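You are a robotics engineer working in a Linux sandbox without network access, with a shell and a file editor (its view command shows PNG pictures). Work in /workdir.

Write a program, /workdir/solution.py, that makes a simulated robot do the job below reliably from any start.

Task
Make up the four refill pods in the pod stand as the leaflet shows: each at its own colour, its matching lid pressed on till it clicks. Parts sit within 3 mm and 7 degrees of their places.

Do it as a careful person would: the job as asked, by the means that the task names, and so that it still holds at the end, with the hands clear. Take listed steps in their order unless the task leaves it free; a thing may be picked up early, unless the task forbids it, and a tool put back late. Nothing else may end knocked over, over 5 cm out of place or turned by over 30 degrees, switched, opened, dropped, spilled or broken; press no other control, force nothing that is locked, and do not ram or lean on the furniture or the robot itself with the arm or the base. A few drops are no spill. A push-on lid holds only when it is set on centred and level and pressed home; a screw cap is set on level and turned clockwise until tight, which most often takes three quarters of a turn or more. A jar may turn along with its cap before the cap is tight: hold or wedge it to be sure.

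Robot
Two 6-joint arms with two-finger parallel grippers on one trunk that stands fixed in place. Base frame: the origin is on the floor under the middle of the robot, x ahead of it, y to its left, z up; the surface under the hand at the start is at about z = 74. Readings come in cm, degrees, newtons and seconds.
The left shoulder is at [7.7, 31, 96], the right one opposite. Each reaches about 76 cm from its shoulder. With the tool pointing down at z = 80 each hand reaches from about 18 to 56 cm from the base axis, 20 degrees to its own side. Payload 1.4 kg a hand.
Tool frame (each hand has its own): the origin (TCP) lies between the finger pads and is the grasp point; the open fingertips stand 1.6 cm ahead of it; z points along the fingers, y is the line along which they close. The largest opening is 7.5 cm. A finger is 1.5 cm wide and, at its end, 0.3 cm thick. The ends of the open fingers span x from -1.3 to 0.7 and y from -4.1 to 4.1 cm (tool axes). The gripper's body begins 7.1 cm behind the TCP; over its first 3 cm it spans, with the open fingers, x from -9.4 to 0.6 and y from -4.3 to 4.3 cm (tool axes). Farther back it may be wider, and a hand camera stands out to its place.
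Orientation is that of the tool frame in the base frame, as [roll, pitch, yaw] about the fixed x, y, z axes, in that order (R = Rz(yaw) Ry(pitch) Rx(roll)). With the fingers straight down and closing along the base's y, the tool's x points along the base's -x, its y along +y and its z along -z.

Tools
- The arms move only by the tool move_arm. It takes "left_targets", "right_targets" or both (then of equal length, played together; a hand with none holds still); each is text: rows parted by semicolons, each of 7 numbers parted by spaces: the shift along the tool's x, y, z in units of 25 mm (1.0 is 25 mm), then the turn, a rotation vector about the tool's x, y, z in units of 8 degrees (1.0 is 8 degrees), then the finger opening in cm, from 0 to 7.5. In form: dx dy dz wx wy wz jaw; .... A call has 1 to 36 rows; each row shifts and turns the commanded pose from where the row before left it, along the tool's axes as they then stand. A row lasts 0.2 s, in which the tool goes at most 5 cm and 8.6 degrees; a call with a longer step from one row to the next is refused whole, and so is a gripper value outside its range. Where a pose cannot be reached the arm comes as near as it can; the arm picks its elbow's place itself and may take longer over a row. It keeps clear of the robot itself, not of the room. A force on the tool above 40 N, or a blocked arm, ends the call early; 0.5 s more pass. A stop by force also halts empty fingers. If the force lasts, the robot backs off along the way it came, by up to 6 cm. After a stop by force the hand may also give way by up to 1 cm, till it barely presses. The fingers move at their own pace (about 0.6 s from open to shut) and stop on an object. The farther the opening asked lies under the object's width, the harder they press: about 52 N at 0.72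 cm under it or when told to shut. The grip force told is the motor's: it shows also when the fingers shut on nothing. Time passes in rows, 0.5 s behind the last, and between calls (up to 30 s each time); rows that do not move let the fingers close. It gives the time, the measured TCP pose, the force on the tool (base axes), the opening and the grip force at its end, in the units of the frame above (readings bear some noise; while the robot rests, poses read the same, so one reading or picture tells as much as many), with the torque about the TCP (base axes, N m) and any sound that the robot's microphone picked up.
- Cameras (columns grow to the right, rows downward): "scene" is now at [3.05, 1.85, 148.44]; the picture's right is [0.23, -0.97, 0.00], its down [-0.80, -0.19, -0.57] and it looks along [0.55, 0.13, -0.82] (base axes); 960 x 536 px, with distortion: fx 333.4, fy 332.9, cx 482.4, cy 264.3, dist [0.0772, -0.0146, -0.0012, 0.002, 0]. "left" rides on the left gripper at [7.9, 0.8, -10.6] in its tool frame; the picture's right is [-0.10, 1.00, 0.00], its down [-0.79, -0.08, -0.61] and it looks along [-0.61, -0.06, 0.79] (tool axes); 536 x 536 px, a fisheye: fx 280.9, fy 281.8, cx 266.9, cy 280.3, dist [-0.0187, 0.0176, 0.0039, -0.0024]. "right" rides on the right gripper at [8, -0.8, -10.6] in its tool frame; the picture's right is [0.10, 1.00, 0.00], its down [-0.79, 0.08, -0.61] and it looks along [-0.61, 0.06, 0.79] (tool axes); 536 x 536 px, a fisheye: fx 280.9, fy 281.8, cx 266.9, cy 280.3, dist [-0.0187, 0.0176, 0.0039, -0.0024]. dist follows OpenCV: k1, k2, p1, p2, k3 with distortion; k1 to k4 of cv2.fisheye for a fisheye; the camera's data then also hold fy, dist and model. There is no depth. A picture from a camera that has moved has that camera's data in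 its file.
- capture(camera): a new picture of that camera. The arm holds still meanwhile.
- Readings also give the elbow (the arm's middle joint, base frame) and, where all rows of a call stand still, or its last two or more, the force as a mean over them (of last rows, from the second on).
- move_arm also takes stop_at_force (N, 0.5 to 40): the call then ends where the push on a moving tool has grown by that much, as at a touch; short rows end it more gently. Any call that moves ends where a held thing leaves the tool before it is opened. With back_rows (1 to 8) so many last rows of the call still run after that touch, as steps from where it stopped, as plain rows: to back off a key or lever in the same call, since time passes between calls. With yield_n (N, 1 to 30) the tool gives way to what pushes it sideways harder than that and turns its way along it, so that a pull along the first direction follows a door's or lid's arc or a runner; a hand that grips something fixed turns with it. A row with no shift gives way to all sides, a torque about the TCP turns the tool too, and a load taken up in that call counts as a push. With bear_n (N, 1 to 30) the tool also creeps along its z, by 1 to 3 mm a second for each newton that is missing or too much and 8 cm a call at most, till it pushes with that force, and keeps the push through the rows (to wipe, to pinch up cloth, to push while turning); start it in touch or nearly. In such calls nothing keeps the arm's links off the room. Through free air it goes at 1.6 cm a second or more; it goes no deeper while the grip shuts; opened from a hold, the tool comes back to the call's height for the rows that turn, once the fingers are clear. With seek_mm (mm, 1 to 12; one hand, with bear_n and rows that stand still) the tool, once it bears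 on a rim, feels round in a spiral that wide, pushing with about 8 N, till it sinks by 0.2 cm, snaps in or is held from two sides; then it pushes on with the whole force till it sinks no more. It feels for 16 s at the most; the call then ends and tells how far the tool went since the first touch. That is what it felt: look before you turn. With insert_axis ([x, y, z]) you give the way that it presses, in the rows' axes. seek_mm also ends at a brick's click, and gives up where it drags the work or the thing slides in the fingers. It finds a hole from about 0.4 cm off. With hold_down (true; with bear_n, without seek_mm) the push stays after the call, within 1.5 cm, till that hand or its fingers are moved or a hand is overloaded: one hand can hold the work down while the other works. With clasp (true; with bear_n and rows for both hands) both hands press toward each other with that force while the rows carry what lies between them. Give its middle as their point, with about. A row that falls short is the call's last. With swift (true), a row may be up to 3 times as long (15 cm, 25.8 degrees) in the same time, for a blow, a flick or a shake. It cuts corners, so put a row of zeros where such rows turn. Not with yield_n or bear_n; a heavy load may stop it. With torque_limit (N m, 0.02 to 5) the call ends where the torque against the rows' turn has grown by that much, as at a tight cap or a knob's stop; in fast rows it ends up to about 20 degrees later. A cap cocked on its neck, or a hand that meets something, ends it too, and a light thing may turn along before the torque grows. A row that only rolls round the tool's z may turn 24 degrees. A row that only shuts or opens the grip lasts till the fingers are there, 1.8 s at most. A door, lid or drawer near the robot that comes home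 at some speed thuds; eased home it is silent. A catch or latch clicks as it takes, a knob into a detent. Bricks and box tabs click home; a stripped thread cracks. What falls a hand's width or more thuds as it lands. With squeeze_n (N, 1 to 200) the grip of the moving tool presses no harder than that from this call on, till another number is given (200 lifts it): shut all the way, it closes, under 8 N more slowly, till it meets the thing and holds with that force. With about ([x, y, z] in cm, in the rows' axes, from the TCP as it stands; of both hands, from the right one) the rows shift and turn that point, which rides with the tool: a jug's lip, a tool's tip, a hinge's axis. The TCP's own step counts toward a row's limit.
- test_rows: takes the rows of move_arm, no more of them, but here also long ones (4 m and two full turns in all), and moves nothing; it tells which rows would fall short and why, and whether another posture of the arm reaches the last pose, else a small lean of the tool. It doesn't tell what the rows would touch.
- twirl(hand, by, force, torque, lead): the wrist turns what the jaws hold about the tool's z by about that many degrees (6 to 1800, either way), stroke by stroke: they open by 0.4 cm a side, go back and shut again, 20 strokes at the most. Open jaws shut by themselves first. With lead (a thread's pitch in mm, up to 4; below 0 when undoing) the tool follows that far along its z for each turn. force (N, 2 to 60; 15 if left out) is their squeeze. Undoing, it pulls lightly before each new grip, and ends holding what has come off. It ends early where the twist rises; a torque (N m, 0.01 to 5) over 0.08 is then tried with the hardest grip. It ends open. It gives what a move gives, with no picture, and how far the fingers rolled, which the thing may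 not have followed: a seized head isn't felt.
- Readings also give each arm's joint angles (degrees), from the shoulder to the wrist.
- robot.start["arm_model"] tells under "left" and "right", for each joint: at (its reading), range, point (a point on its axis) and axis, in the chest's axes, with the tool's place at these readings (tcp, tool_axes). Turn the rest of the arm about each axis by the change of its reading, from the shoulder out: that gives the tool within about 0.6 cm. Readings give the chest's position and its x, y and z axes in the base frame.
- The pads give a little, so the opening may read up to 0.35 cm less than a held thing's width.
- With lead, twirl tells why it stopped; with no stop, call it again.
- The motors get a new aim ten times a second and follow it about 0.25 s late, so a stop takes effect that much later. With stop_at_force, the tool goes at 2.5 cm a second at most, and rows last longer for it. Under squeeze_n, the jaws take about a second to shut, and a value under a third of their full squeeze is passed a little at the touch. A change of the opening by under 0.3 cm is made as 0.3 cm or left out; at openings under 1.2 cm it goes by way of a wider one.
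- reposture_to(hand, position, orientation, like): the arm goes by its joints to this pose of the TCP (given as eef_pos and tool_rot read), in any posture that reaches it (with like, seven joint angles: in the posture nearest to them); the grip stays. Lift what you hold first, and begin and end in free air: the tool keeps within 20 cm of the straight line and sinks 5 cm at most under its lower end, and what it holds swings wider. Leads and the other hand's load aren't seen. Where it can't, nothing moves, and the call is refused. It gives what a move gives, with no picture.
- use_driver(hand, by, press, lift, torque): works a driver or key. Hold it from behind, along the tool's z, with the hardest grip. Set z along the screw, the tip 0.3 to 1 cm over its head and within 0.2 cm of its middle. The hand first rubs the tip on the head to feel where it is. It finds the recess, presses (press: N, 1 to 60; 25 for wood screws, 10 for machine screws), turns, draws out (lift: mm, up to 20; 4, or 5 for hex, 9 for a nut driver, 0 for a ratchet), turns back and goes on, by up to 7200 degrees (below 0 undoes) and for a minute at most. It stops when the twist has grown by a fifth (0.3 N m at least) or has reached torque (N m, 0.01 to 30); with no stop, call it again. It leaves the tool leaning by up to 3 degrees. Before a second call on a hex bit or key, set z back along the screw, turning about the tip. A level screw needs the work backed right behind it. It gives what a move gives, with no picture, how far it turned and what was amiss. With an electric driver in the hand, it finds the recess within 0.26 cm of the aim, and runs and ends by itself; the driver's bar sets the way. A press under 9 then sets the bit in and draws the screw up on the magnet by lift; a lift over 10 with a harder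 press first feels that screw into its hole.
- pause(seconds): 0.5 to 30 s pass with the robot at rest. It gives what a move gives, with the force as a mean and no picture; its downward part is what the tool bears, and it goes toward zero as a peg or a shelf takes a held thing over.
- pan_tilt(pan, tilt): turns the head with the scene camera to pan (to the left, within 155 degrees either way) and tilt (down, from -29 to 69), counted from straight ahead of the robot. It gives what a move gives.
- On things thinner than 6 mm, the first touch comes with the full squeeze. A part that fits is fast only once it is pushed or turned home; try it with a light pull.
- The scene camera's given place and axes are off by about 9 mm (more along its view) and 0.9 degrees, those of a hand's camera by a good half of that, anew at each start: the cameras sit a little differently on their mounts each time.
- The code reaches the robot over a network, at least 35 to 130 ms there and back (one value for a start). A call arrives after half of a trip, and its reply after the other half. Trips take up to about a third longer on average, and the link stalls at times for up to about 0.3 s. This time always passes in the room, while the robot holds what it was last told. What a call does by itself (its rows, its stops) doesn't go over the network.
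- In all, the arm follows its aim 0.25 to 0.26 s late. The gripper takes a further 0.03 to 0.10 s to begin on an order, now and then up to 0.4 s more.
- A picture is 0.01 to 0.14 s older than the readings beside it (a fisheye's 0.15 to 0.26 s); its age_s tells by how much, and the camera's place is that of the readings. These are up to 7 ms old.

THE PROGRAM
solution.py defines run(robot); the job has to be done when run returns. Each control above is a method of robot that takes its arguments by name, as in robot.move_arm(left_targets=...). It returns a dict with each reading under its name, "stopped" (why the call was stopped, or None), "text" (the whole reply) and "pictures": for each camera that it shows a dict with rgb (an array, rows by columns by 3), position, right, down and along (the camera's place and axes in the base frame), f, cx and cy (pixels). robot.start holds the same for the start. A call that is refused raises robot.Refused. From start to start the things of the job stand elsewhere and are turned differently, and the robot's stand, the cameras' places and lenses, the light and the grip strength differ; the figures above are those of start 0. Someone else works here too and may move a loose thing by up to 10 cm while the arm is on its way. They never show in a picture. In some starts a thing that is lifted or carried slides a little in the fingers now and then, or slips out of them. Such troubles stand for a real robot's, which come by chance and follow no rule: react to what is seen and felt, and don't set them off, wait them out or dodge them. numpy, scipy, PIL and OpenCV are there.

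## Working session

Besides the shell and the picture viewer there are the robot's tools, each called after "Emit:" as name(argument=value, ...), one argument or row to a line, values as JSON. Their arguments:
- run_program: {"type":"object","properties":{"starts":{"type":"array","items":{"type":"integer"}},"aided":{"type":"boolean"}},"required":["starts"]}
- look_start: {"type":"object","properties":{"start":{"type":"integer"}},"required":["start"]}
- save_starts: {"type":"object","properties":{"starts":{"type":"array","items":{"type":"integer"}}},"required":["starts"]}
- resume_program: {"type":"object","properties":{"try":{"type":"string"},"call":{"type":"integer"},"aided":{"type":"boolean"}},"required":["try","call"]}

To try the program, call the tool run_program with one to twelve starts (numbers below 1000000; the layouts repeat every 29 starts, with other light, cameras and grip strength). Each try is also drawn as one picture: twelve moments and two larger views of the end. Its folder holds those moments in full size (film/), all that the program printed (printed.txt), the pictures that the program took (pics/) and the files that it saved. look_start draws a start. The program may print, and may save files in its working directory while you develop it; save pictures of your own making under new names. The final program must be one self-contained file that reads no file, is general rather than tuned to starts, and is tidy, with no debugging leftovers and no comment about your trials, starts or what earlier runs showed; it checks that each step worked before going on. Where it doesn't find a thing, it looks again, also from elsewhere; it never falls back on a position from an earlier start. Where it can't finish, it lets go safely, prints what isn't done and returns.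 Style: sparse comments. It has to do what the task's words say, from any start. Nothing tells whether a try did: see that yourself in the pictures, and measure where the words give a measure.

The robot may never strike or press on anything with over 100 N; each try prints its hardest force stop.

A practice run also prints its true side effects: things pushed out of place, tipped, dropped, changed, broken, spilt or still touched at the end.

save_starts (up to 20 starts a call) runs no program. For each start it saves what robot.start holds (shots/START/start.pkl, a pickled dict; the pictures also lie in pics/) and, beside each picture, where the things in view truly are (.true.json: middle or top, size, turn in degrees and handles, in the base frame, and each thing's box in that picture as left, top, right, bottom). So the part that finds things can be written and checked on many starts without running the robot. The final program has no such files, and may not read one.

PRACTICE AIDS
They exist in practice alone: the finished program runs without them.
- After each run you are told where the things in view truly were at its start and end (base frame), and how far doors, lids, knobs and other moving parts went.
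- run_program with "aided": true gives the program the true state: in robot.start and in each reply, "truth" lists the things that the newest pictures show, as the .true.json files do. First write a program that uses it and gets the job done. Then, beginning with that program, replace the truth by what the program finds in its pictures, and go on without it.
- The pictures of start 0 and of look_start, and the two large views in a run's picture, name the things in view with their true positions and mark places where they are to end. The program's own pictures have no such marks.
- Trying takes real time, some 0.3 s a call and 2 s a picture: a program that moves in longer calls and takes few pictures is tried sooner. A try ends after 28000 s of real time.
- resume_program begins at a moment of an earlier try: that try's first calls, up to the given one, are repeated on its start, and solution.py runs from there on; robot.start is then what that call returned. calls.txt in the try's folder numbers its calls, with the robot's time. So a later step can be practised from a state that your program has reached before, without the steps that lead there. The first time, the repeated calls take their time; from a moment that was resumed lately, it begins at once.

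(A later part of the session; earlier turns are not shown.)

Emit:
run_program(
  starts=[201,202,203,204,205,206,207,208,209,210,211,212],
  aided=true,
)

```text
start 201: the program ran to its end; ended at 742 s after 485 calls; force stops 0; side effects: none; picture: runs/029_start201/film.png
truly, at the start (base frame, cm): pod stand middle [40.6, 3.9, 75.8], turned -159.0 degrees; pod cup middle [52.8, 30.8, 76.1], turned 15.0 degrees; coffee basket middle [41.2, 42.1, 76.3], turned -114.0 degrees; spreader disc middle [41.7, -17.9, 75.0], turned -135.0 degrees; pod cup middle [39.4, 50.7, 76.1], turned 15.0 degrees; coffee basket middle [45.5, 28.8, 76.3], turned 15.0 degrees; spreader disc middle [43.5, -32.3, 75.0], turned 0.0 degrees; pod cup middle [43.5, 36.1, 76.1], turned 15.0 degrees; coffee basket middle [46.7, 52.8, 76.3], turned 15.0 degrees; spreader disc middle [51.1, -24.7, 75.0], turned 0.0 degrees; pod cup middle [48.8, 45.5, 76.1], turned 15.0 degrees; coffee basket middle [52.2, 40.0, 76.3], turned 178.0 degrees; spreader disc middle [51.1, -39.9, 75.0], turned 0.0 degrees; pod lid middle [43.5, -39.9, 75.6], turned 0.0 degrees; pod lid middle [51.1, -17.1, 75.6], turned 0.0 degrees; pod lid middle [43.5, -24.7, 75.6], turned 0.0 degrees
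truly, at the end (base frame, cm): pod stand middle [40.6, 3.9, 75.8], turned -159.0 degrees; pod cup middle [51.5, 8.2, 77.7], turned -15.0 degrees; coffee basket middle [29.7, -0.3, 78.2], turned 175.0 degrees; pod cup middle [44.3, 5.3, 77.7], turned -50.0 degrees; coffee basket middle [37.1, 2.5, 78.2], turned -26.0 degrees; spreader disc middle [29.7, -0.3, 80.1], turned 56.0 degrees; pod cup middle [37.0, 2.5, 77.7], turned 44.0 degrees; coffee basket middle [44.3, 5.4, 78.2], turned -21.0 degrees; spreader disc middle [44.3, 5.4, 80.1], turned 16.0 degrees; pod cup middle [29.7, -0.3, 77.7], turned -57.0 degrees; spreader disc middle [37.1, 2.5, 80.1], turned 60.0 degrees; pod lid middle [51.5, 8.2, 80.0], turned 20.0 degrees; pod lid middle [44.3, 5.3, 80.0], turned 27.0 degrees; pod lid middle [37.0, 2.5, 80.0], turned 37.0 degrees; pod lid middle [29.7, -0.3, 80.0], turned 83.0 degrees; pod tray middle [46.1, 40.8, 74.6], turned -75.0 degrees
Trouble: a cup has left its place
Trouble: the green cup slipped out of the hand
Trouble: the basket slipped out of the hand
Trouble: the disc slipped out of the hand
Trouble: the disc slipped out of the hand
Trouble: the blue lid did not go in
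red pod: made up, lid clicked
yellow pod: made up, lid clicked
green pod: made up, lid clicked
blue pod: made up, lid clicked

start 202: the program ran to its end; ended at 721 s after 460 calls; force stops 0; side effects: none; picture: runs/029_start202/film.png
truly, at the start (base frame, cm): pod stand middle [40.5, 18.7, 75.8], turned 130.0 degrees; pod cup middle [51.0, 42.3, 76.1], turned 6.0 degrees; coffee basket middle [41.9, 56.6, 76.3], turned 6.0 degrees; spreader disc middle [43.5, -2.1, 75.0], turned 0.0 degrees; pod cup middle [41.1, 64.2, 76.1], turned 6.0 degrees; coffee basket middle [43.4, 41.5, 76.3], turned 6.0 degrees; spreader disc middle [43.5, -17.3, 75.0], turned 0.0 degrees; pod cup middle [42.7, 49.1, 76.1], turned 6.0 degrees; coffee basket middle [48.7, 65.0, 76.3], turned 6.0 degrees; spreader disc middle [52.8, -10.4, 75.0], turned -49.0 degrees; pod cup middle [49.5, 57.4, 76.1], turned 6.0 degrees; coffee basket middle [50.2, 49.9, 76.3], turned 6.0 degrees; spreader disc middle [51.1, -24.9, 75.0], turned 0.0 degrees; pod lid middle [43.5, -24.9, 75.6], turned 0.0 degrees; pod lid middle [51.8, -3.1, 75.6], turned 171.0 degrees; pod lid middle [43.5, -9.7, 75.6], turned 0.0 degrees
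truly, at the end (base frame, cm): pod stand middle [40.5, 18.7, 75.8], turned 130.0 degrees; pod cup middle [48.0, 9.7, 77.7], turned -36.0 degrees; pod cup middle [43.0, 15.7, 77.7], turned -61.0 degrees; pod cup middle [37.9, 21.7, 77.7], turned -37.0 degrees; pod cup middle [32.9, 27.6, 77.7], turned -33.0 degrees; pod lid middle [48.0, 9.7, 80.0], turned 62.0 degrees; pod lid middle [43.0, 15.7, 80.0], turned -145.0 degrees; pod lid middle [37.9, 21.7, 80.0], turned 33.0 degrees; pod lid middle [32.9, 27.6, 80.0], turned 53.0 degrees; pod tray middle [46.1, 53.3, 74.6], turned -84.0 degrees; pod lid tray middle [47.3, -13.5, 74.6], turned -90.0 degrees
Trouble: a basket has left its place
Trouble: a basket has left its place
Trouble: the basket slipped out of the hand
Trouble: the disc slipped out of the hand
Trouble: the yellow lid slipped out of the hand
Trouble: the blue lid slipped out of the hand
red pod: made up, lid clicked
yellow pod: made up, lid clicked
green pod: made up, lid clicked
blue pod: made up, lid clicked

start 203: the program ran to its end; ended at 1307 s after 670 calls; force stops 0; side effects: none; picture: runs/029_start203/film.png
truly, at the start (base frame, cm): pod stand middle [48.1, 19.7, 75.8], turned 172.0 degrees; pod cup middle [57.4, 43.5, 76.1], turned 8.0 degrees; coffee basket middle [46.9, 56.2, 76.3], turned 162.0 degrees; spreader disc middle [47.3, -2.0, 75.0], turned -21.0 degrees; pod cup middle [46.8, 65.1, 76.1], turned 8.0 degrees; coffee basket middle [49.9, 42.5, 76.3], turned 8.0 degrees; spreader disc middle [48.5, -17.3, 75.0], turned 0.0 degrees; pod cup middle [48.9, 50.0, 76.1], turned 8.0 degrees; coffee basket middle [54.4, 66.1, 76.3], turned 8.0 degrees; spreader disc middle [56.1, -9.7, 75.0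], turned 0.0 degrees; pod cup middle [55.4, 58.6, 76.1], turned 8.0 degrees; coffee basket middle [56.4, 51.0, 76.3], turned 8.0 degrees; spreader disc middle [56.1, -24.9, 75.0], turned 0.0 degrees; pod lid middle [48.5, -24.9, 75.6], turned 0.0 degrees; pod lid middle [56.1, -2.1, 75.6], turned 0.0 degrees; pod lid middle [48.5, -9.7, 75.6], turned 0.0 degrees
truly, at the end (base frame, cm): pod stand middle [48.1, 19.7, 75.8], turned 172.0 degrees; pod cup middle [59.7, 18.1, 77.7], turned -20.0 degrees; pod cup middle [52.0, 19.1, 77.7], turned 26.0 degrees; pod cup middle [44.3, 20.2, 77.7], turned -100.0 degrees; pod cup middle [36.5, 21.3, 77.7], turned -75.0 degrees; pod lid middle [59.7, 18.1, 80.0], turned 80.0 degrees; pod lid middle [52.0, 19.1, 80.1], turned 56.0 degrees; pod lid middle [44.3, 20.2, 80.0], turned 60.0 degrees; pod lid middle [36.5, 21.3, 80.0], turned 68.0 degrees; pod tray middle [52.2, 54.3, 74.6], turned -82.0 degrees; pod lid tray middle [52.3, -13.5, 74.6], turned -90.0 degrees
Trouble: the yellow cup slipped out of the hand
Trouble: a cup has left its place
Trouble: the green cup slipped out of the hand
Trouble: the green cup slipped out of the hand
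Trouble: the grasp of the green cup missed
Trouble: the green cup slipped out of the hand
Trouble: the grasp of the green cup missed
Trouble: a basket has left its place
red pod: made up, lid clicked
yellow pod: made up, lid clicked
green pod: made up, lid clicked
blue pod: made up, lid clicked

start 204: the program ran to its end; ended at 975 s after 553 calls; force stops 0; side effects: none; picture: runs/029_start204/film.png
truly, at the start (base frame, cm): pod stand middle [48.7, 20.0, 75.8], turned -76.0 degrees; pod cup middle [54.0, 45.7, 76.1], turned 0.0 degrees; coffee basket middle [46.3, 60.9, 76.3], turned 0.0 degrees; spreader disc middle [43.5, -2.1, 75.0], turned 0.0 degrees; pod cup middle [46.3, 68.5, 76.1], turned 0.0 degrees; coffee basket middle [46.4, 45.7, 76.3], turned 0.0 degrees; spreader disc middle [43.5, -17.3, 75.0], turned 0.0 degrees; pod cup middle [46.4, 53.3, 76.1], turned 0.0 degrees; coffee basket middle [53.9, 68.5, 76.3], turned 0.0 degrees; spreader disc middle [51.1, -9.7, 75.0], turned 0.0 degrees; pod cup middle [53.9, 60.9, 76.1], turned 0.0 degrees; coffee basket middle [54.0, 53.3, 76.3], turned 0.0 degrees; spreader disc middle [51.1, -24.9, 75.0], turned 0.0 degrees; pod lid middle [43.5, -24.9, 75.6], turned 0.0 degrees; pod lid middle [51.1, -2.1, 75.6], turned 0.0 degrees; pod lid middle [43.5, -9.7, 75.6], turned 0.0 degrees
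truly, at the end (base frame, cm): pod stand middle [48.7, 20.0, 75.8], turned -76.0 degrees; pod cup middle [45.9, 31.4, 77.7], turned -62.0 degrees; pod cup middle [47.8, 23.7, 77.7], turned -52.0 degrees; pod cup middle [49.7, 16.2, 77.7], turned -47.0 degrees; pod cup middle [51.6, 8.6, 77.7], turned -54.0 degrees; pod lid middle [45.9, 31.4, 80.0], turned 92.0 degrees; pod lid middle [47.8, 23.7, 80.0], turned 59.0 degrees; pod lid middle [49.7, 16.2, 80.0], turned 29.0 degrees; pod lid middle [51.6, 8.6, 80.0], turned 59.0 degrees; pod lid tray middle [47.3, -13.5, 74.6], turned -90.0 degrees; pod tray middle [50.1, 57.1, 74.6], turned -90.0 degrees
Trouble: the red cup slipped out of the hand
Trouble: the grasp of the red cup missed
Trouble: the basket slipped out of the hand
Trouble: the basket slipped out of the hand
Trouble: the grasp of the basket missed
Trouble: the disc slipped out of the hand
red pod: made up, lid clicked
yellow pod: made up, lid clicked
green pod: made up, lid clicked
blue pod: made up, lid clicked

start 205: the program ran to its end; ended at 1168 s after 657 calls; force stops 0; side effects: none; picture: runs/029_start205/film.png
truly, at the start (base frame, cm): pod stand middle [42.2, 15.7, 75.8], turned 98.0 degrees; pod cup middle [51.4, 40.0, 76.1], turned -2.0 degrees; coffee basket middle [42.9, 55.2, 76.3], turned -14.0 degrees; spreader disc middle [44.2, -6.8, 75.0], turned 174.0 degrees; pod cup middle [44.6, 63.0, 76.1], turned -2.0 degrees; coffee basket middle [43.8, 40.3, 76.3], turned -2.0 degrees; spreader disc middle [43.8, -22.2, 75.0], turned 3.0 degrees; pod cup middle [44.1, 47.9, 76.1], turned -2.0 degrees; coffee basket middle [52.2, 62.8, 76.3], turned -2.0 degrees; spreader disc middle [51.0, -14.2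, 75.0], turned 3.0 degrees; pod cup middle [51.9, 55.2, 76.1], turned -2.0 degrees; coffee basket middle [51.7, 47.6, 76.3], turned -2.0 degrees; spreader disc middle [51.8, -29.4, 75.0], turned 3.0 degrees; pod lid middle [44.2, -29.8, 75.6], turned 3.0 degrees; pod lid middle [50.6, -6.6, 75.6], turned 3.0 degrees; pod lid middle [43.4, -14.6, 75.6], turned 3.0 degrees
truly, at the end (base frame, cm): pod stand middle [42.2, 15.7, 75.8], turned 98.0 degrees; pod cup middle [43.9, 4.1, 77.7], turned -50.0 degrees; pod cup middle [42.7, 11.8, 77.7], turned 170.0 degrees; pod cup middle [41.6, 19.6, 77.7], turned -44.0 degrees; pod cup middle [40.5, 27.3, 77.7], turned -36.0 degrees; pod lid middle [43.9, 4.1, 80.1], turned 46.0 degrees; pod lid middle [42.7, 11.8, 80.0], turned -13.0 degrees; pod lid middle [41.6, 19.6, 80.0], turned 63.0 degrees; pod lid middle [40.5, 27.3, 80.0], turned 86.0 degrees; pod lid tray middle [47.4, -18.2, 74.6], turned -87.0 degrees; pod tray middle [48.0, 51.5, 74.6], turned -92.0 degrees
Trouble: the red cup slipped out of the hand
Trouble: the yellow cup slipped out of the hand
Trouble: no cup is to be seen
Trouble: the yellow cup slipped out of the hand
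Trouble: the grasp of the yellow cup missed
Trouble: the yellow lid slipped out of the hand
Trouble: a lid has left its place
Trouble: a lid has left its place
Trouble: a lid has left its place
Trouble: a lid has left its place
Trouble: a lid has left its place
Trouble: a lid has left its place
Trouble: a lid has left its place
Trouble: a lid has left its place
Trouble: a lid has left its place
Trouble: the right hand did not get to its place
red pod: made up, lid clicked
yellow pod: made up, lid clicked
green pod: made up, lid clicked
blue pod: made up, lid clicked

start 206: the program ran to its end; ended at 905 s after 551 calls; force stops 0; side effects: none; picture: runs/029_start206/film.png
truly, at the start (base frame, cm): pod stand middle [47.6, 14.9, 75.8], turned -99.0 degrees; pod cup middle [59.8, 41.3, 76.1], turned 12.0 degrees; coffee basket middle [49.2, 54.6, 76.3], turned 12.0 degrees; spreader disc middle [48.5, -7.1, 75.0], turned 0.0 degrees; pod cup middle [47.6, 62.0, 76.1], turned 12.0 degrees; coffee basket middle [52.4, 39.7, 76.3], turned 12.0 degrees; spreader disc middle [48.5, -22.3, 75.0], turned 0.0 degrees; pod cup middle [50.8, 47.2, 76.1], turned 12.0 degrees; coffee basket middle [55.1, 63.6, 76.3], turned 12.0 degrees; spreader disc middle [57.3, -14.9, 75.0], turned -132.0 degrees; pod cup middle [56.6, 56.2, 76.1], turned 12.0 degrees; coffee basket middle [58.2, 48.8, 76.3], turned 12.0 degrees; spreader disc middle [56.1, -29.9, 75.0], turned 0.0 degrees; pod lid middle [48.5, -29.9, 75.6], turned 0.0 degrees; pod lid middle [56.1, -7.1, 75.6], turned 0.0 degrees; pod lid middle [48.5, -14.7, 75.6], turned 0.0 degrees
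truly, at the end (base frame, cm): pod stand middle [47.6, 14.9, 75.8], turned -99.0 degrees; pod cup middle [49.5, 26.4, 77.7], turned -116.0 degrees; pod cup middle [48.3, 18.7, 77.7], turned -40.0 degrees; pod cup middle [46.9, 11.0, 77.7], turned -34.0 degrees; pod cup middle [45.8, 3.3, 77.7], turned -53.0 degrees; pod lid middle [49.5, 26.4, 80.0], turned 93.0 degrees; pod lid middle [48.3, 18.7, 80.0], turned 56.0 degrees; pod lid middle [46.9, 11.0, 80.0], turned 53.0 degrees; pod lid middle [45.8, 3.3, 80.0], turned 31.0 degrees; pod lid tray middle [52.3, -18.5, 74.6], turned -90.0 degrees; pod tray middle [53.7, 51.7, 74.6], turned -78.0 degrees
Trouble: the blue cup slipped out of the hand
Trouble: the red cup slipped out of the hand
Trouble: the grasp of the red cup missed
Trouble: the basket slipped out of the hand
Trouble: the disc slipped out of the hand
red pod: made up, lid clicked
yellow pod: made up, lid clicked
green pod: made up, lid clicked
blue pod: made up, lid clicked

start 207: the program ran to its end; ended at 1543 s after 767 calls; force stops 0; side effects: none; picture: runs/029_start207/film.png
truly, at the start (base frame, cm): pod stand middle [43.4, 10.1, 75.8], turned -154.0 degrees; pod cup middle [52.8, 31.3, 76.1], turned -2.0 degrees; coffee basket middle [45.8, 48.3, 76.3], turned -79.0 degrees; spreader disc middle [43.5, -12.1, 75.0], turned 0.0 degrees; pod cup middle [45.9, 54.3, 76.1], turned -2.0 degrees; coffee basket middle [45.2, 31.5, 76.3], turned -2.0 degrees; spreader disc middle [43.5, -27.3, 75.0], turned 0.0 degrees; pod cup middle [45.4, 39.1, 76.1], turned -2.0 degrees; coffee basket middle [53.5, 54.1, 76.3], turned -2.0 degrees; spreader disc middle [51.1, -19.7, 75.0], turned 0.0 degrees; pod cup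 middle [53.2, 46.5, 76.1], turned -2.0 degrees; coffee basket middle [53.0, 38.9, 76.3], turned -2.0 degrees; spreader disc middle [51.1, -34.9, 75.0], turned 0.0 degrees; pod lid middle [43.5, -34.9, 75.6], turned 0.0 degrees; pod lid middle [51.1, -12.1, 75.6], turned 0.0 degrees; pod lid middle [43.5, -19.7, 75.6], turned 0.0 degrees
truly, at the end (base frame, cm): pod stand middle [43.4, 10.1, 75.8], turned -154.0 degrees; pod cup middle [53.9, 15.3, 77.7], turned -20.0 degrees; pod cup middle [46.9, 11.8, 77.7], turned -123.0 degrees; pod cup middle [39.9, 8.4, 77.7], turned -48.0 degrees; pod cup middle [33.0, 5.0, 77.7], turned -65.0 degrees; pod lid middle [53.9, 15.3, 80.0], turned 128.0 degrees; pod lid middle [46.9, 11.8, 80.0], turned 73.0 degrees; pod lid middle [39.9, 8.4, 80.1], turned 50.0 degrees; pod lid middle [33.0, 5.0, 80.0], turned 5.0 degrees; pod lid tray middle [47.3, -23.5, 74.6], turned -90.0 degrees; pod tray middle [49.3, 42.8, 74.6], turned -92.0 degrees
Trouble: the yellow cup slipped out of the hand
Trouble: no cup is to be seen
Trouble: no cup is to be seen
Trouble: a basket has left its place
Trouble: the disc slipped out of the hand
Trouble: the disc slipped out of the hand
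Trouble: the grasp of the disc missed
Trouble: the disc slipped out of the hand
Trouble: the grasp of the disc missed
Trouble: a lid has left its place
Trouble: the fingers did not get round the red lid
Trouble: the green lid did not go in
Trouble: the lid did not sit right
red pod: made up, lid clicked
yellow pod: made up, lid clicked
green pod: made up, lid clicked
blue pod: made up, lid clicked

start 208: the program ran to its end; ended at 1073 s after 578 calls; force stops 0; side effects: none; picture: runs/029_start208/film.png
truly, at the start (base frame, cm): pod stand middle [45.4, 17.4, 75.8], turned 137.0 degrees; pod cup middle [50.1, 37.3, 76.1], turned 1.0 degrees; coffee basket middle [42.3, 52.4, 76.3], turned 1.0 degrees; spreader disc middle [43.5, -7.1, 75.0], turned 0.0 degrees; pod cup middle [42.2, 60.0, 76.1], turned 1.0 degrees; coffee basket middle [42.5, 37.2, 76.3], turned 1.0 degrees; spreader disc middle [43.5, -22.3, 75.0], turned 0.0 degrees; pod cup middle [42.4, 44.8, 76.1], turned 1.0 degrees; coffee basket middle [49.8, 60.1, 76.3], turned 1.0 degrees; spreader disc middle [51.1, -14.7, 75.0], turned 0.0 degrees; pod cup middle [49.9, 52.5, 76.1], turned 1.0 degrees; coffee basket middle [50.0, 44.9, 76.3], turned 1.0 degrees; spreader disc middle [51.1, -29.9, 75.0], turned 0.0 degrees; pod lid middle [43.5, -29.9, 75.6], turned 0.0 degrees; pod lid middle [51.1, -7.1, 75.6], turned 0.0 degrees; pod lid middle [43.5, -14.7, 75.6], turned 0.0 degrees
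truly, at the end (base frame, cm): pod stand middle [45.4, 17.4, 75.8], turned 137.0 degrees; pod cup middle [54.0, 9.5, 77.7], turned -31.0 degrees; pod cup middle [48.3, 14.7, 77.7], turned -60.0 degrees; pod cup middle [42.6, 20.0, 77.7], turned -36.0 degrees; pod cup middle [36.8, 25.3, 77.7], turned -35.0 degrees; pod lid middle [54.0, 9.5, 80.0], turned 76.0 degrees; pod lid middle [48.3, 14.7, 80.0], turned 52.0 degrees; pod lid middle [42.6, 20.0, 80.0], turned 61.0 degrees; pod lid middle [36.7, 25.3, 80.1], turned 79.0 degrees; pod tray middle [46.5, 48.7, 74.6], turned -91.0 degrees; pod lid tray middle [47.3, -18.5, 74.6], turned -90.0 degrees
Trouble: the red cup slipped out of the hand
Trouble: the basket slipped out of the hand
Trouble: a basket has left its place
Trouble: the basket slipped out of the hand
Trouble: the basket slipped out of the hand
red pod: made up, lid clicked
yellow pod: made up, lid clicked
green pod: made up, lid clicked
blue pod: made up, lid clicked

start 209: the program ran to its end; ended at 1245 s after 627 calls; force stops 0; side effects: none; picture: runs/029_start209/film.png
truly, at the start (base frame, cm): pod stand middle [41.6, 22.3, 75.8], turned 11.0 degrees; pod cup middle [51.4, 44.5, 76.1], turned 2.0 degrees; coffee basket middle [43.2, 59.3, 76.3], turned 2.0 degrees; spreader disc middle [43.6, 3.1, 74.6], turned 152.0 degrees; pod cup middle [42.9, 66.9, 76.1], turned 2.0 degrees; coffee basket middle [43.8, 44.1, 76.3], turned 2.0 degrees; spreader disc middle [43.6, -18.6, 75.0], turned 1.0 degrees; pod cup middle [43.5, 51.7, 76.1], turned 2.0 degrees; coffee basket middle [50.5, 67.2, 76.3], turned 2.0 degrees; spreader disc middle [51.0, -10.9, 75.0], turned 1.0 degrees; pod cup middle [50.8,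 59.6, 76.1], turned 2.0 degrees; coffee basket middle [50.4, 50.9, 76.3], turned -80.0 degrees; spreader disc middle [51.4, -26.1, 75.0], turned 1.0 degrees; pod lid middle [43.8, -26.2, 75.6], turned 1.0 degrees; pod lid middle [50.9, -3.3, 75.6], turned 1.0 degrees; pod lid middle [43.4, -11.0, 75.6], turned 1.0 degrees
truly, at the end (base frame, cm): pod stand middle [41.6, 22.3, 75.8], turned 11.0 degrees; pod cup middle [30.1, 20.1, 77.7], turned -34.0 degrees; pod cup middle [37.8, 21.5, 77.7], turned -13.0 degrees; pod cup middle [45.5, 23.0, 77.7], turned -56.0 degrees; pod cup middle [53.2, 24.4, 77.7], turned -42.0 degrees; pod lid middle [30.1, 20.1, 80.0], turned 72.0 degrees; pod lid middle [37.8, 21.5, 80.0], turned 23.0 degrees; pod lid middle [45.5, 23.0, 80.0], turned 39.0 degrees; pod lid middle [53.2, 24.4, 80.0], turned 79.0 degrees; pod tray middle [47.2, 55.6, 74.6], turned -88.0 degrees; pod lid tray middle [47.3, -14.7, 74.6], turned -89.0 degrees
Trouble: the green cup slipped out of the hand
Trouble: the grasp of the green cup missed
Trouble: the yellow cup slipped out of the hand
Trouble: the red cup slipped out of the hand
Trouble: the basket slipped out of the hand
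Trouble: the basket slipped out of the hand
Trouble: a lid has left its place
red pod: made up, lid clicked
yellow pod: made up, lid clicked
green pod: made up, lid clicked
blue pod: made up, lid clicked

start 210: the program ran to its end; ended at 946 s after 547 calls; force stops 0; side effects: none; picture: runs/029_start210/film.png
truly, at the start (base frame, cm): pod stand middle [46.5, 3.4, 75.8], turned 24.0 degrees; pod cup middle [54.7, 29.8, 76.1], turned -9.0 degrees; coffee basket middle [49.9, 45.2, 76.3], turned 1.0 degrees; spreader disc middle [49.1, -17.9, 75.0], turned -6.0 degrees; pod cup middle [50.5, 53.5, 76.1], turned -9.0 degrees; coffee basket middle [47.1, 31.0, 76.3], turned -9.0 degrees; spreader disc middle [48.5, -32.3, 75.0], turned 0.0 degrees; pod cup middle [48.3, 38.5, 76.1], turned -9.0 degrees; coffee basket middle [58.0, 52.4, 76.3], turned -9.0 degrees; spreader disc middle [56.1, -24.7, 75.0], turned 0.0 degrees; pod cup middle [56.9, 44.9, 76.1], turned -9.0 degrees; coffee basket middle [55.8, 37.4, 76.3], turned -9.0 degrees; spreader disc middle [56.1, -39.9, 75.0], turned 0.0 degrees; pod lid middle [48.5, -39.9, 75.6], turned 0.0 degrees; pod lid middle [56.1, -17.1, 75.6], turned 0.0 degrees; pod lid middle [48.5, -24.7, 75.6], turned 0.0 degrees
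truly, at the end (base frame, cm): pod stand middle [46.5, 3.4, 75.8], turned 24.0 degrees; pod cup middle [35.9, -1.4, 77.7], turned -56.0 degrees; coffee basket middle [35.9, -1.4, 78.2], turned 126.0 degrees; pod cup middle [43.0, 1.8, 77.7], turned -73.0 degrees; coffee basket middle [43.0, 1.8, 78.2], turned -50.0 degrees; spreader disc middle [43.0, 1.7, 80.1], turned 42.0 degrees; pod cup middle [50.1, 5.1, 77.7], turned -48.0 degrees; pod cup middle [57.2, 8.3, 77.7], turned -46.0 degrees; spreader disc middle [35.9, -1.4, 80.1], turned 52.0 degrees; pod lid middle [35.9, -1.4, 80.0], turned 55.0 degrees; pod lid middle [43.0, 1.8, 80.0], turned 26.0 degrees; pod lid middle [50.1, 5.1, 80.0], turned 60.0 degrees; pod lid middle [57.2, 8.3, 80.0], turned 76.0 degrees; pod tray middle [52.6, 41.7, 74.6], turned -99.0 degrees; pod lid tray middle [52.3, -28.5, 74.6], turned -90.0 degrees
Trouble: the basket slipped out of the hand
Trouble: the grasp of the basket missed
Trouble: the grasp of the basket missed
Trouble: the blue lid slipped out of the hand
red pod: made up, lid clicked
yellow pod: made up, lid clicked
green pod: made up, lid clicked
blue pod: made up, lid clicked

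start 211: the program ran to its end; ended at 1376 s after 720 calls; force stops 0; side effects: none; picture: runs/029_start211/film.png
truly, at the start (base frame, cm): pod stand middle [48.8, 9.9, 75.8], turned 53.0 degrees; pod cup middle [55.9, 33.0, 76.1], turned 6.0 degrees; coffee basket middle [46.8, 47.3, 76.3], turned 6.0 degrees; spreader disc middle [48.5, -12.1, 75.0], turned 0.0 degrees; pod cup middle [46.0, 54.9, 76.1], turned 6.0 degrees; coffee basket middle [48.4, 32.2, 76.3], turned 6.0 degrees; spreader disc middle [48.5, -27.3, 75.0], turned 0.0 degrees; pod cup middle [47.6, 39.8, 76.1], turned 6.0 degrees; coffee basket middle [53.5, 55.7, 76.3], turned 6.0 degrees; spreader disc middle [56.1, -19.7, 75.0], turned 0.0 degrees; pod cup middle [54.3, 48.1, 76.1], turned 6.0 degrees; coffee basket middle [53.5, 40.0, 76.3], turned -1.0 degrees; spreader disc middle [56.1, -34.9, 75.0], turned 0.0 degrees; pod lid middle [48.5, -34.9, 75.6], turned 0.0 degrees; pod lid middle [56.1, -12.1, 75.6], turned 0.0 degrees; pod lid middle [48.5, -19.7, 75.6], turned 0.0 degrees
truly, at the end (base frame, cm): pod stand middle [48.8, 9.9, 75.8], turned 53.0 degrees; pod cup middle [41.7, 0.7, 77.7], turned -38.0 degrees; coffee basket middle [41.7, 0.7, 78.2], turned 84.0 degrees; pod cup middle [46.4, 6.8, 77.7], turned -56.0 degrees; coffee basket middle [46.4, 6.8, 78.2], turned -27.0 degrees; spreader disc middle [41.6, 0.8, 80.1], turned 37.0 degrees; pod cup middle [51.2, 13.0, 77.7], turned -28.0 degrees; pod cup middle [55.9, 19.2, 77.7], turned -26.0 degrees; spreader disc middle [46.4, 6.8, 80.1], turned 19.0 degrees; pod lid middle [41.7, 0.7, 80.0], turned 44.0 degrees; pod lid middle [46.4, 6.8, 80.0], turned -7.0 degrees; pod lid middle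 [51.2, 13.0, 80.1], turned 63.0 degrees; pod lid middle [55.9, 19.2, 80.0], turned -55.0 degrees; pod tray middle [50.9, 43.9, 74.6], turned -84.0 degrees; pod lid tray middle [52.3, -23.8, 74.6], turned -89.0 degrees
Trouble: the basket slipped out of the hand
Trouble: the basket slipped out of the hand
Trouble: the disc did not go in
Trouble: the blue lid slipped out of the hand
Trouble: the blue lid slipped out of the hand
Trouble: the fingers did not get round the blue lid
Trouble: the fingers did not get round the blue lid
Trouble: the fingers did not get round the blue lid
red pod: made up, lid clicked
yellow pod: made up, lid clicked
green pod: made up, lid clicked
blue pod: made up, lid clicked

start 212: the program ran to its end; ended at 1089 s after 617 calls; force stops 0; side effects: none; picture: runs/029_start212/film.png
truly, at the start (base frame, cm): pod stand middle [41.9, 13.8, 75.8], turned -19.0 degrees; pod cup middle [54.2, 40.4, 76.1], turned 1.0 degrees; coffee basket middle [46.3, 55.4, 76.3], turned 1.0 degrees; spreader disc middle [45.9, -7.4, 75.0], turned -5.0 degrees; pod cup middle [46.2, 63.0, 76.1], turned 1.0 degrees; coffee basket middle [46.6, 40.2, 76.3], turned 1.0 degrees; spreader disc middle [44.5, -22.6, 75.0], turned -5.0 degrees; pod cup middle [46.4, 47.8, 76.1], turned 1.0 degrees; coffee basket middle [53.8, 63.2, 76.3], turned 1.0 degrees; spreader disc middle [52.8, -15.7, 75.0], turned -5.0 degrees; pod cup middle [53.9, 55.6, 76.1], turned 1.0 degrees; coffee basket middle [53.6, 49.1, 76.3], turned 84.0 degrees; spreader disc middle [51.4, -30.8, 75.0], turned -5.0 degrees; pod lid middle [43.9, -30.1, 75.6], turned -5.0 degrees; pod lid middle [53.5, -8.1, 75.6], turned -5.0 degrees; pod lid middle [45.7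, -13.2, 75.6], turned 83.0 degrees
truly, at the end (base frame, cm): pod stand middle [41.9, 13.8, 75.8], turned -18.0 degrees; pod cup middle [30.8, 17.5, 77.7], turned -41.0 degrees; pod cup middle [38.2, 15.0, 77.7], turned -63.0 degrees; pod cup middle [45.7, 12.6, 77.7], turned -47.0 degrees; pod cup middle [53.1, 10.1, 77.7], turned -1.0 degrees; pod lid middle [30.8, 17.5, 80.0], turned 22.0 degrees; pod lid middle [38.2, 15.0, 80.0], turned -1.0 degrees; pod lid middle [45.7, 12.6, 80.0], turned 89.0 degrees; pod lid middle [53.1, 10.1, 80.0], turned 51.0 degrees; pod lid tray middle [48.7, -19.1, 74.6], turned -95.0 degrees; pod tray middle [50.2, 51.7, 74.6], turned -89.0 degrees
Trouble: the blue cup slipped out of the hand
Trouble: the basket slipped out of the hand
Trouble: the basket slipped out of the hand
Trouble: no basket is to be seen
Trouble: the blue lid slipped out of the hand
Trouble: a lid has left its place
Trouble: the red lid did not go in
red pod: made up, lid clicked
yellow pod: made up, lid clicked
green pod: made up, lid clicked
blue pod: made up, lid clicked
```

```bash
cd /workdir; for s in 205 207 212; do echo == $s; grep -E "HARNESS|fallen|TROUBLE|stopped|PLAN|short" runs/029_start$s/debug.txt | cut -c1-150 | awk 'NR<=62'; done
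```

```text
== 205
#7 PLAN left red cup [50.96 40.28 74.29] -> red tilt 8.0 swing 0.0
#14 HARNESS DROP red cup row 8 of 17 [46.4  18.04 82.73]
#16 TROUBLE the red cup slipped out of the hand
#19 PLAN left red cup [48.23 24.18 74.25] -> red tilt 8.0 swing 0.0
#35 PLAN left yellow cup [44.99 63.6  74.45] -> yellow tilt 12.0 swing 0.0
#42 HARNESS DROP yellow cup row 7 of 23 [43.45 46.26 84.09]
#44 TROUBLE the yellow cup slipped out of the hand
#50 fallen yellow cup [46.84 55.22 76.58] lean 73.0 head -105.0 m 7.95 TRUE [47.0, 55.0] [73.2, 80.0] tilt 74
#53 fallen yellow cup [46.81 55.8  76.58] lean 73.0 head -0.0 m 10.9 TRUE [47.0, 55.0] [73.2, 80.0] tilt 74
#56 fallen yellow cup [47.07 55.67 76.58] lean 73.0 head 105.0 m 7.8 TRUE [47.0, 55.0] [73.2, 80.0] tilt 74
#62 fallen yellow cup [47.58 55.09 76.58] lean 73.0 head 120.0 m 7.98 TRUE [47.0, 55.0] [73.2, 80.0] tilt 74
#65 fallen yellow cup [46.9  55.73 76.58] lean 73.0 head -0.0 m 10.83 TRUE [47.0, 55.0] [73.2, 80.0] tilt 74
#68 fallen yellow cup [47.81 55.6  76.58] lean 73.0 head -105.0 m 7.87 TRUE [47.0, 55.0] [73.2, 80.0] tilt 74
#101 TROUBLE no cup is to be seen
#101 PLAN left green cup [44.28 48.26 74.42] -> green tilt 8.0 swing 0.0
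#118 PLAN left blue cup [52.24 55.58 74.35] -> blue tilt 16.0 swing 0.0
#141 fallen yellow cup [47.52 54.96 76.58] lean 73.0 head 135.0 m 8.52 TRUE [47.0, 55.0] [73.2, 80.0] tilt 74
#144 fallen yellow cup [47.04 55.6  76.58] lean 73.0 head -0.0 m 11.39 TRUE [47.0, 55.0] [73.2, 80.0] tilt 74
#147 fallen yellow cup [47.71 55.53 76.58] lean 73.0 head -135.0 m 9.67 TRUE [47.0, 55.0] [73.2, 80.0] tilt 74
#147 PLAN left yellow cup [45.92 55.53 76.07] -> up roll 0 tilt 5.0 swing -32.6
#150 fallen yellow cup [47.38 55.23 76.58] lean 73.0 head -0.0 m 8.83 TRUE [47.0, 55.0] [73.2, 80.0] tilt 74
#167 fallen yellow cup [31.66  5.9  76.18] lean 73.0 head -105.0 m 11.36 TRUE [31.8, 6.4] [72.8, 79.6] tilt 74
#170 fallen yellow cup [31.92  6.43 76.18] lean 73.0 head -105.0 m 16.0 TRUE [31.8, 6.4] [72.8, 79.6] tilt 74
#173 fallen yellow cup [32.17  5.84 76.18] lean 73.0 head 165.0 m 9.23 TRUE [31.8, 6.4] [72.8, 79.6] tilt 74
#173 PLAN left yellow cup [32.34  7.58 75.67] -> up roll 0 tilt -32.0 swing -64.59
#176 fallen yellow cup [31.51  6.27 76.18] lean 73.0 head -105.0 m 14.36 TRUE [31.8, 6.4] [72.8, 79.6] tilt 74
#190 PLAN left yellow cup [31.92  6.27 74.09] -> yellow tilt 8.0 swing 0.0
#197 HARNESS DROP yellow cup row 4 of 10 [38.19  9.77 84.25]
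#199 TROUBLE the yellow cup slipped out of the hand
#212 TROUBLE the grasp of the yellow cup missed
#215 PLAN left yellow cup [33.7   7.23 74.1 ] -> yellow tilt 8.0 swing 0.0
#231 PLAN left basket [52.64 63.01 74.4 ] -> red tilt 24.0 swing 0.0
#259 PLAN left basket [51.73 47.87 74.4 ] -> yellow tilt 8.0 swing 0.0
#277 PLAN left basket [43.19 55.61 74.4 ] -> green tilt 8.0 swing 0.0
#295 PLAN left basket [43.95 40.73 74.4 ] -> blue tilt 8.0 swing 0.0
#313 PLAN left disc [44.16 -7.02 74.38] -> red tilt 16.0 swing 0.0
#333 PLAN right disc [ 50.94 -14.6   74.32] -> yellow tilt 20.0 swing 0.0
#358 PLAN right disc [ 43.27 -21.89  74.4 ] -> [32.  0. 74.] tilt 8.0 swing 0.0
#371 PLAN left disc [32.  0. 74.] -> green tilt 8.0 swing 0.0
#390 PLAN right disc [ 51.1  -29.68  74.29] -> [32.  0. 74.] tilt 8.0 swing 0.0
#404 PLAN left disc [32.  0. 74.] -> blue tilt 8.0 swing 0.0
#425 PLAN right red lid [ 43.28 -30.16  74.51] -> red tilt 12.0 swing 0.0
#447 PLAN right yellow lid [50.15 -6.62 74.49] -> yellow tilt 20.0 swing 0.0
#454 HARNESS DROP yellow lid row 4 of 12 [46.73  0.81 85.08]
#456 TROUBLE the yellow lid slipped out of the hand
#460 PLAN right yellow lid [49.73 -5.22 74.45] -> yellow tilt 20.0 swing 0.0
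#464 TROUBLE a lid has left its place
#467 PLAN right yellow lid [49.04 -5.45 74.68] -> yellow tilt 20.0 swing -30.0
#470 TROUBLE a lid has left its place
#473 PLAN right yellow lid [49.11 -5.48 74.68] -> yellow tilt 20.0 swing 30.0
#476 TROUBLE a lid has left its place
#479 PLAN right yellow lid [49.08 -5.5  74.68] -> yellow tilt 20.0 swing -60.0
#482 TROUBLE a lid has left its place
#485 PLAN right yellow lid [49.15 -5.51 74.67] -> yellow tilt 20.0 swing 60.0
#488 TROUBLE a lid has left its place
#491 PLAN right yellow lid [49.27 -5.79 74.64] -> yellow tilt 20.0 swing 0.0
#494 TROUBLE a lid has left its place
#497 PLAN right yellow lid [49.13 -5.68 74.65] -> yellow tilt 20.0 swing -30.0
#500 TROUBLE a lid has left its place
#500 PLAN right green lid [ 42.86 -14.85  74.45] -> [32.  0. 74.] tilt 8.0 swing 0.0
#513 PLAN left green lid [32.  0. 74.] -> green tilt 8.0 swing 0.0
#546 PLAN right blue lid [ 50.65 -22.12  74.39] -> [32.  0. 74.] tilt 8.0 swing 0.0
== 207
#7 PLAN left red cup [53.37 30.81 74.35] -> red tilt 12.0 swing 0.0
#27 PLAN left yellow cup [45.65 53.71 74.46] -> yellow tilt 8.0 swing 15.0
#37 HARNESS DROP yellow cup row 6 of 20 [45.63 39.92 84.14]
#39 TROUBLE the yellow cup slipped out of the hand
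#45 fallen yellow cup [47.75 43.58 76.14] lean 0.0 head 0.0 m 13.46 TRUE [45.8, 47.1] [78.2, 81.7] tilt 0
#48 fallen yellow cup [46.19 45.27 76.58] lean 73.0 head 120.0 m -5.06 TRUE [45.8, 47.1] [78.2, 81.7] tilt 0
#51 fallen yellow cup [49.12 48.46 76.58] lean 73.0 head -120.0 m 9.75 TRUE [45.8, 47.1] [78.2, 81.7] tilt 0
#57 fallen yellow cup [47.57 44.18 76.14] lean 0.0 head 0.0 m 13.98 TRUE [45.8, 47.1] [78.2, 81.7] tilt 0
#60 fallen yellow cup [49.   45.22 76.58] lean 73.0 head 60.0 m -4.27 TRUE [45.8, 47.1] [78.2, 81.7] tilt 0
#63 fallen yellow cup [48.99 48.34 76.58] lean 73.0 head -120.0 m 9.56 TRUE [45.8, 47.1] [78.2, 81.7] tilt 0
#85 fallen yellow cup [47.78 44.24 76.58] lean 73.0 head 165.0 m 13.6 TRUE [45.8, 47.1] [78.2, 81.7] tilt 0
#88 fallen yellow cup [46.35 45.8  76.58] lean 73.0 head 120.0 m -4.11 TRUE [45.8, 47.1] [78.2, 81.7] tilt 0
#91 fallen yellow cup [49.07 48.39 76.58] lean 73.0 head -120.0 m 10.13 TRUE [45.8, 47.1] [78.2, 81.7] tilt 0
#105 TROUBLE no cup is to be seen
#105 PLAN left green cup [45.45 39.13 74.33] -> green tilt 8.0 swing 0.0
#124 PLAN left blue cup [52.82 46.02 74.41] -> blue tilt 12.0 swing 0.0
#150 fallen yellow cup [47.62 43.95 76.14] lean 0.0 head 0.0 m 14.54 TRUE [45.8, 47.1] [78.2, 81.7] tilt 0
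#153 fallen yellow cup [46.45 45.25 76.58] lean 73.0 head 105.0 m -5.17 TRUE [45.8, 47.1] [78.2, 81.7] tilt 0
#156 fallen yellow cup [48.86 48.18 76.14] lean 0.0 head 0.0 m 12.97 TRUE [45.8, 47.1] [78.2, 81.7] tilt 0
#178 fallen yellow cup [47.35 44.41 76.14] lean 0.0 head 0.0 m 14.83 TRUE [45.8, 47.1] [78.2, 81.7] tilt 0
#181 fallen yellow cup [45.79 45.97 76.58] lean 73.0 head 105.0 m -4.02 TRUE [45.8, 47.1] [78.2, 81.7] tilt 0
#184 fallen yellow cup [48.86 47.97 76.14] lean 0.0 head 0.0 m 13.03 TRUE [45.8, 47.1] [78.2, 81.7] tilt 0
#198 TROUBLE no cup is to be seen
#198 PLAN left basket [53.08 54.25 74.4 ] -> red tilt 20.0 swing 0.0
#221 PLAN left basket [52.88 38.39 74.4 ] -> green tilt 8.0 swing 0.0
#239 PLAN left basket [45.6  48.07 74.4 ] -> blue tilt 8.0 swing 0.0
#242 TROUBLE a basket has left its place
#242 PLAN left basket [44.75 30.91 74.4 ] -> blue tilt 8.0 swing 0.0
#260 PLAN right disc [ 42.91 -11.56  74.39] -> [32. -8. 74.] tilt 8.0 swing 0.0
#268 HARNESS DROP disc row 7 of 9 [32.01 -8.43 81.03]
#270 TROUBLE the disc slipped out of the hand
#273 PLAN left disc [31.78 -8.13 74.06] -> red tilt 12.0 swing 0.0
#284 HARNESS DROP disc row 13 of 16 [52.8  15.08 83.48]
#286 TROUBLE the disc slipped out of the hand
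#300 TROUBLE the grasp of the disc missed
#303 PLAN left disc [53.01  5.77 74.02] -> red tilt 20.0 swing 0.0
#313 HARNESS DROP disc row 4 of 8 [52.57 15.03 83.33]
#315 TROUBLE the disc slipped out of the hand
#328 TROUBLE the grasp of the disc missed
#331 PLAN left disc [53.43  6.58 74.  ] -> red tilt 20.0 swing 0.0
#358 PLAN right disc [ 50.9  -18.73  74.33] -> green tilt 12.0 swing 0.0
#384 PLAN right disc [ 50.64 -34.78  74.38] -> blue tilt 8.0 swing 0.0
#407 PLAN right red lid [ 42.4  -35.73  74.44] -> [32. 16. 74.] tilt 16.0 swing 0.0
#420 PLAN left red lid [32. 16. 74.] -> red tilt 12.0 swing 0.0
#424 TROUBLE a lid has left its place
#424 PLAN left red lid [23.02 14.86 74.18] -> red tilt 12.0 swing 0.0
   #429 ["left hand out of reach, approached as far as the arm can: row 1 (row 1: the arm would meet the robot's body; short by 0.4 cm and 0.0 degrees
   #430 ["left hand out of reach, approached as far as the arm can: row 1 (row 1: the arm would meet the robot's body; short by 0.5 cm and 0.0 degrees
   #431 ["left hand out of reach, approached as far as the arm can: row 1 (row 1: the arm would meet the robot's body; short by 0.5 cm and 0.0 degrees
   #432 ["left hand out of reach, approached as far as the arm can: row 1 (row 1: the arm would meet the robot's body; short by 0.5 cm and 0.0 degrees
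   #433 ["left hand out of reach, approached as far as the arm can: row 1 (row 1: the arm would meet the robot's body; short by 0.5 cm and 0.0 degrees
   #434 ["left hand out of reach, approached as far as the arm can: row 1 (row 1: the arm would meet the robot's body; short by 0.5 cm and 0.0 degrees
#435 TROUBLE the fingers did not get round the red lid
#435 PLAN left red lid [22.76 14.87 74.24] -> red tilt 12.0 swing -30.0
#463 PLAN right green lid [ 43.03 -19.71  74.56] -> green tilt 12.0 swing 0.0
#482 TROUBLE the green lid did not go in
#489 PLAN left green lid [28. 14. 74.] -> green tilt 8.0 swing 0.0
#511 PLAN right blue lid [ 50.28 -27.59  74.38] -> blue tilt 8.0 swing 0.0
#547 TROUBLE the lid did not sit right
#558 PLAN right blue lid [ 34.84 -15.62  74.2 ] -> blue tilt 8.0 swing 0.0
#593 fallen yellow cup [47.64 46.04 76.82] lean 50.0 head 180.0 m 14.21 TRUE [47.0, 48.1] [76.5, 83.5] tilt 56
#596 fallen yellow cup [46.42 50.61 76.58] lean 73.0 head -120.0 m 15.0 TRUE [47.0, 48.1] [76.5, 83.5] tilt 56
== 212
#7 PLAN left blue cup [54.28 55.93 74.4 ] -> blue tilt 20.0 swing 15.0
#14 HARNESS DROP blue cup row 18 of 20 [53.16 10.37 82.31]
#16 TROUBLE the blue cup slipped out of the hand
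#38 PLAN left blue cup [31.01  2.73 74.02] -> blue tilt 12.0 swing 0.0
#56 PLAN left green cup [46.73 48.25 74.37] -> green tilt 8.0 swing 0.0
#73 PLAN left yellow cup [46.33 63.39 74.49] -> yellow tilt 16.0 swing 0.0
#90 PLAN left red cup [54.6  40.69 74.25] -> red tilt 8.0 swing 0.0
#106 PLAN left basket [54.08 63.67 74.4 ] -> blue tilt 28.0 swing 0.0
#114 HARNESS DROP basket row 10 of 23 [53.52 36.83 85.06]
#116 TROUBLE the basket slipped out of the hand
#119 PLAN left basket [53.76 49.33 74.4 ] -> blue tilt 12.0 swing 0.0
#138 PLAN left basket [46.63 55.56 74.4 ] -> green tilt 8.0 swing 0.0
#156 PLAN left basket [46.95 40.45 74.4 ] -> yellow tilt 8.0 swing 0.0
#163 HARNESS DROP basket row 12 of 14 [38.44 15.33 85.13]
#165 TROUBLE the basket slipped out of the hand
#178 fallen basket [ 50.55 -15.26  76.3 ] lean 180.0 head -0.0 m -0.95 TRUE [53.0, 10.2] [76.3, 80.1] tilt 0
#181 fallen basket [ 51.46 -17.73  76.3 ] lean 180.0 head -0.0 m 0.14 TRUE [53.0, 10.2] [76.3, 80.1] tilt 0
#184 fallen basket [ 50.16 -17.47  76.9 ] lean 155.0 head -90.0 m -1.68 TRUE [53.0, 10.2] [76.3, 80.1] tilt 0
#213 TROUBLE no basket is to be seen
#213 PLAN left disc [46.41 -7.49 74.35] -> blue tilt 20.0 swing 0.0
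#233 PLAN right disc [ 53.57 -16.23  74.29] -> [32.  0. 74.] tilt 8.0 swing 0.0
#250 PLAN left disc [32.  0. 74.] -> green tilt 8.0 swing 0.0
#274 PLAN right disc [ 43.95 -22.02  74.45] -> [32.  0. 74.] tilt 8.0 swing 0.0
#288 PLAN left disc [32.  0. 74.] -> yellow tilt 8.0 swing 0.0
#312 PLAN right blue lid [ 51.38 -22.98  74.45] -> [32.  0. 74.] tilt 8.0 swing 0.0
#320 HARNESS DROP blue lid row 10 of 15 [33.45 -2.44 81.83]
#322 TROUBLE the blue lid slipped out of the hand
#325 PLAN left blue lid [37.38 -7.2  74.32] -> blue tilt 12.0 swing 0.0
#363 PLAN right green lid [ 45.95 -13.27  74.45] -> [ 30. -10.  74.] tilt 8.0 swing 0.0
#377 PLAN left green lid [ 30. -10.  74.] -> green tilt 8.0 swing 80.0
#381 TROUBLE a lid has left its place
#385 PLAN left green lid [30.54 -9.77 74.38] -> green tilt 12.0 swing 45.0
#416 PLAN right yellow lid [53.47 -8.67 74.37] -> [ 30. -10.  74.] tilt 16.0 swing 0.0
#430 PLAN left yellow lid [ 30. -10.  74.] -> yellow tilt 8.0 swing 60.0
#473 fallen basket [62.   21.27 75.62] lean 83.0 head -60.0 m 7.0 TRUE [62.0, 20.9] [72.9, 78.6] tilt 83
#476 fallen basket [62.4  21.32 75.62] lean 83.0 head -60.0 m 6.28 TRUE [62.0, 20.9] [72.9, 78.6] tilt 83
#479 fallen basket [62.27 20.8  75.62] lean 83.0 head -75.0 m 9.34 TRUE [62.0, 20.9] [72.9, 78.6] tilt 83
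#479 PLAN left basket [61.59 22.69 75.39] -> up roll 0 tilt 34.6 swing -52.53
#482 fallen basket [62.43 20.96 75.62] lean 83.0 head -60.0 m 7.01 TRUE [62.0, 20.9] [72.9, 78.6] tilt 83
#499 fallen basket [33.87 47.74 75.62] lean 83.0 head -30.0 m 9.24 TRUE [33.4, 47.1] [73.0, 78.4] tilt 83
#502 fallen basket [33.87 47.73 75.62] lean 83.0 head -30.0 m 10.6 TRUE [33.4, 47.1] [73.0, 78.4] tilt 83
#505 fallen basket [34.   47.65 75.62] lean 83.0 head -30.0 m 9.91 TRUE [33.4, 47.1] [73.0, 78.4] tilt 83
#505 PLAN left basket [32.37 48.6  75.39] -> up roll 0 tilt -32.0 swing -65.22
#508 fallen basket [33.7  47.55 75.62] lean 83.0 head -30.0 m 8.52 TRUE [33.4, 47.1] [73.0, 78.4] tilt 83
#522 PLAN left basket [33.71 48.37 74.  ] -> red tilt 8.0 swing 0.0
#540 PLAN right disc [ 50.65 -31.13  74.3 ] -> red tilt 20.0 swing 0.0
#561 PLAN right red lid [ 43.05 -30.03  74.47] -> red tilt 16.0 swing 0.0
#582 TROUBLE the red lid did not go in
#589 PLAN left red lid [ 30. -10.  74.] -> red tilt 8.0 swing 60.0
```

```bash
cd /workdir && ls && diff -rq src src_028; cat mkclean.py; wc -l src/*
```

```text
ba.py
ba2.py
ba3.py
base0.py
clean_023.py
clean_026.py
clean_028.py
geo.py
geo2.py
kin.py
mk.sh
mkclean.py
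off.py
pics
replay.py
runs
shots
solution.py
src
src_011
src_013
src_017
src_020
src_021
src_022
src_023
src_026
src_028
start0
tmp
vis0.py
import re
s=''.join(open('src/'+f).read() for f in ('a_vision.py','b_arm.py','c_job.py'))
s=re.sub(r'^ *trace\(.*\n','',s,flags=re.M)
old="""        if not self.stand:
            self.find_stand(self.arms[0])
"""
assert old in s
s=s.replace(old,"        self.find_stand(self.arms[0])\n")
assert 'trace' not in s
compile(s,'solution.py','exec')
open('solution.py','w').write(s)
print(len(s.splitlines()),'lines; longest',max(map(len,s.splitlines())))
  735 src/a_vision.py
  195 src/b_arm.py
  735 src/c_job.py
   76 src/y_drops.py
  169 src/z_dev.py
 1910 total
```

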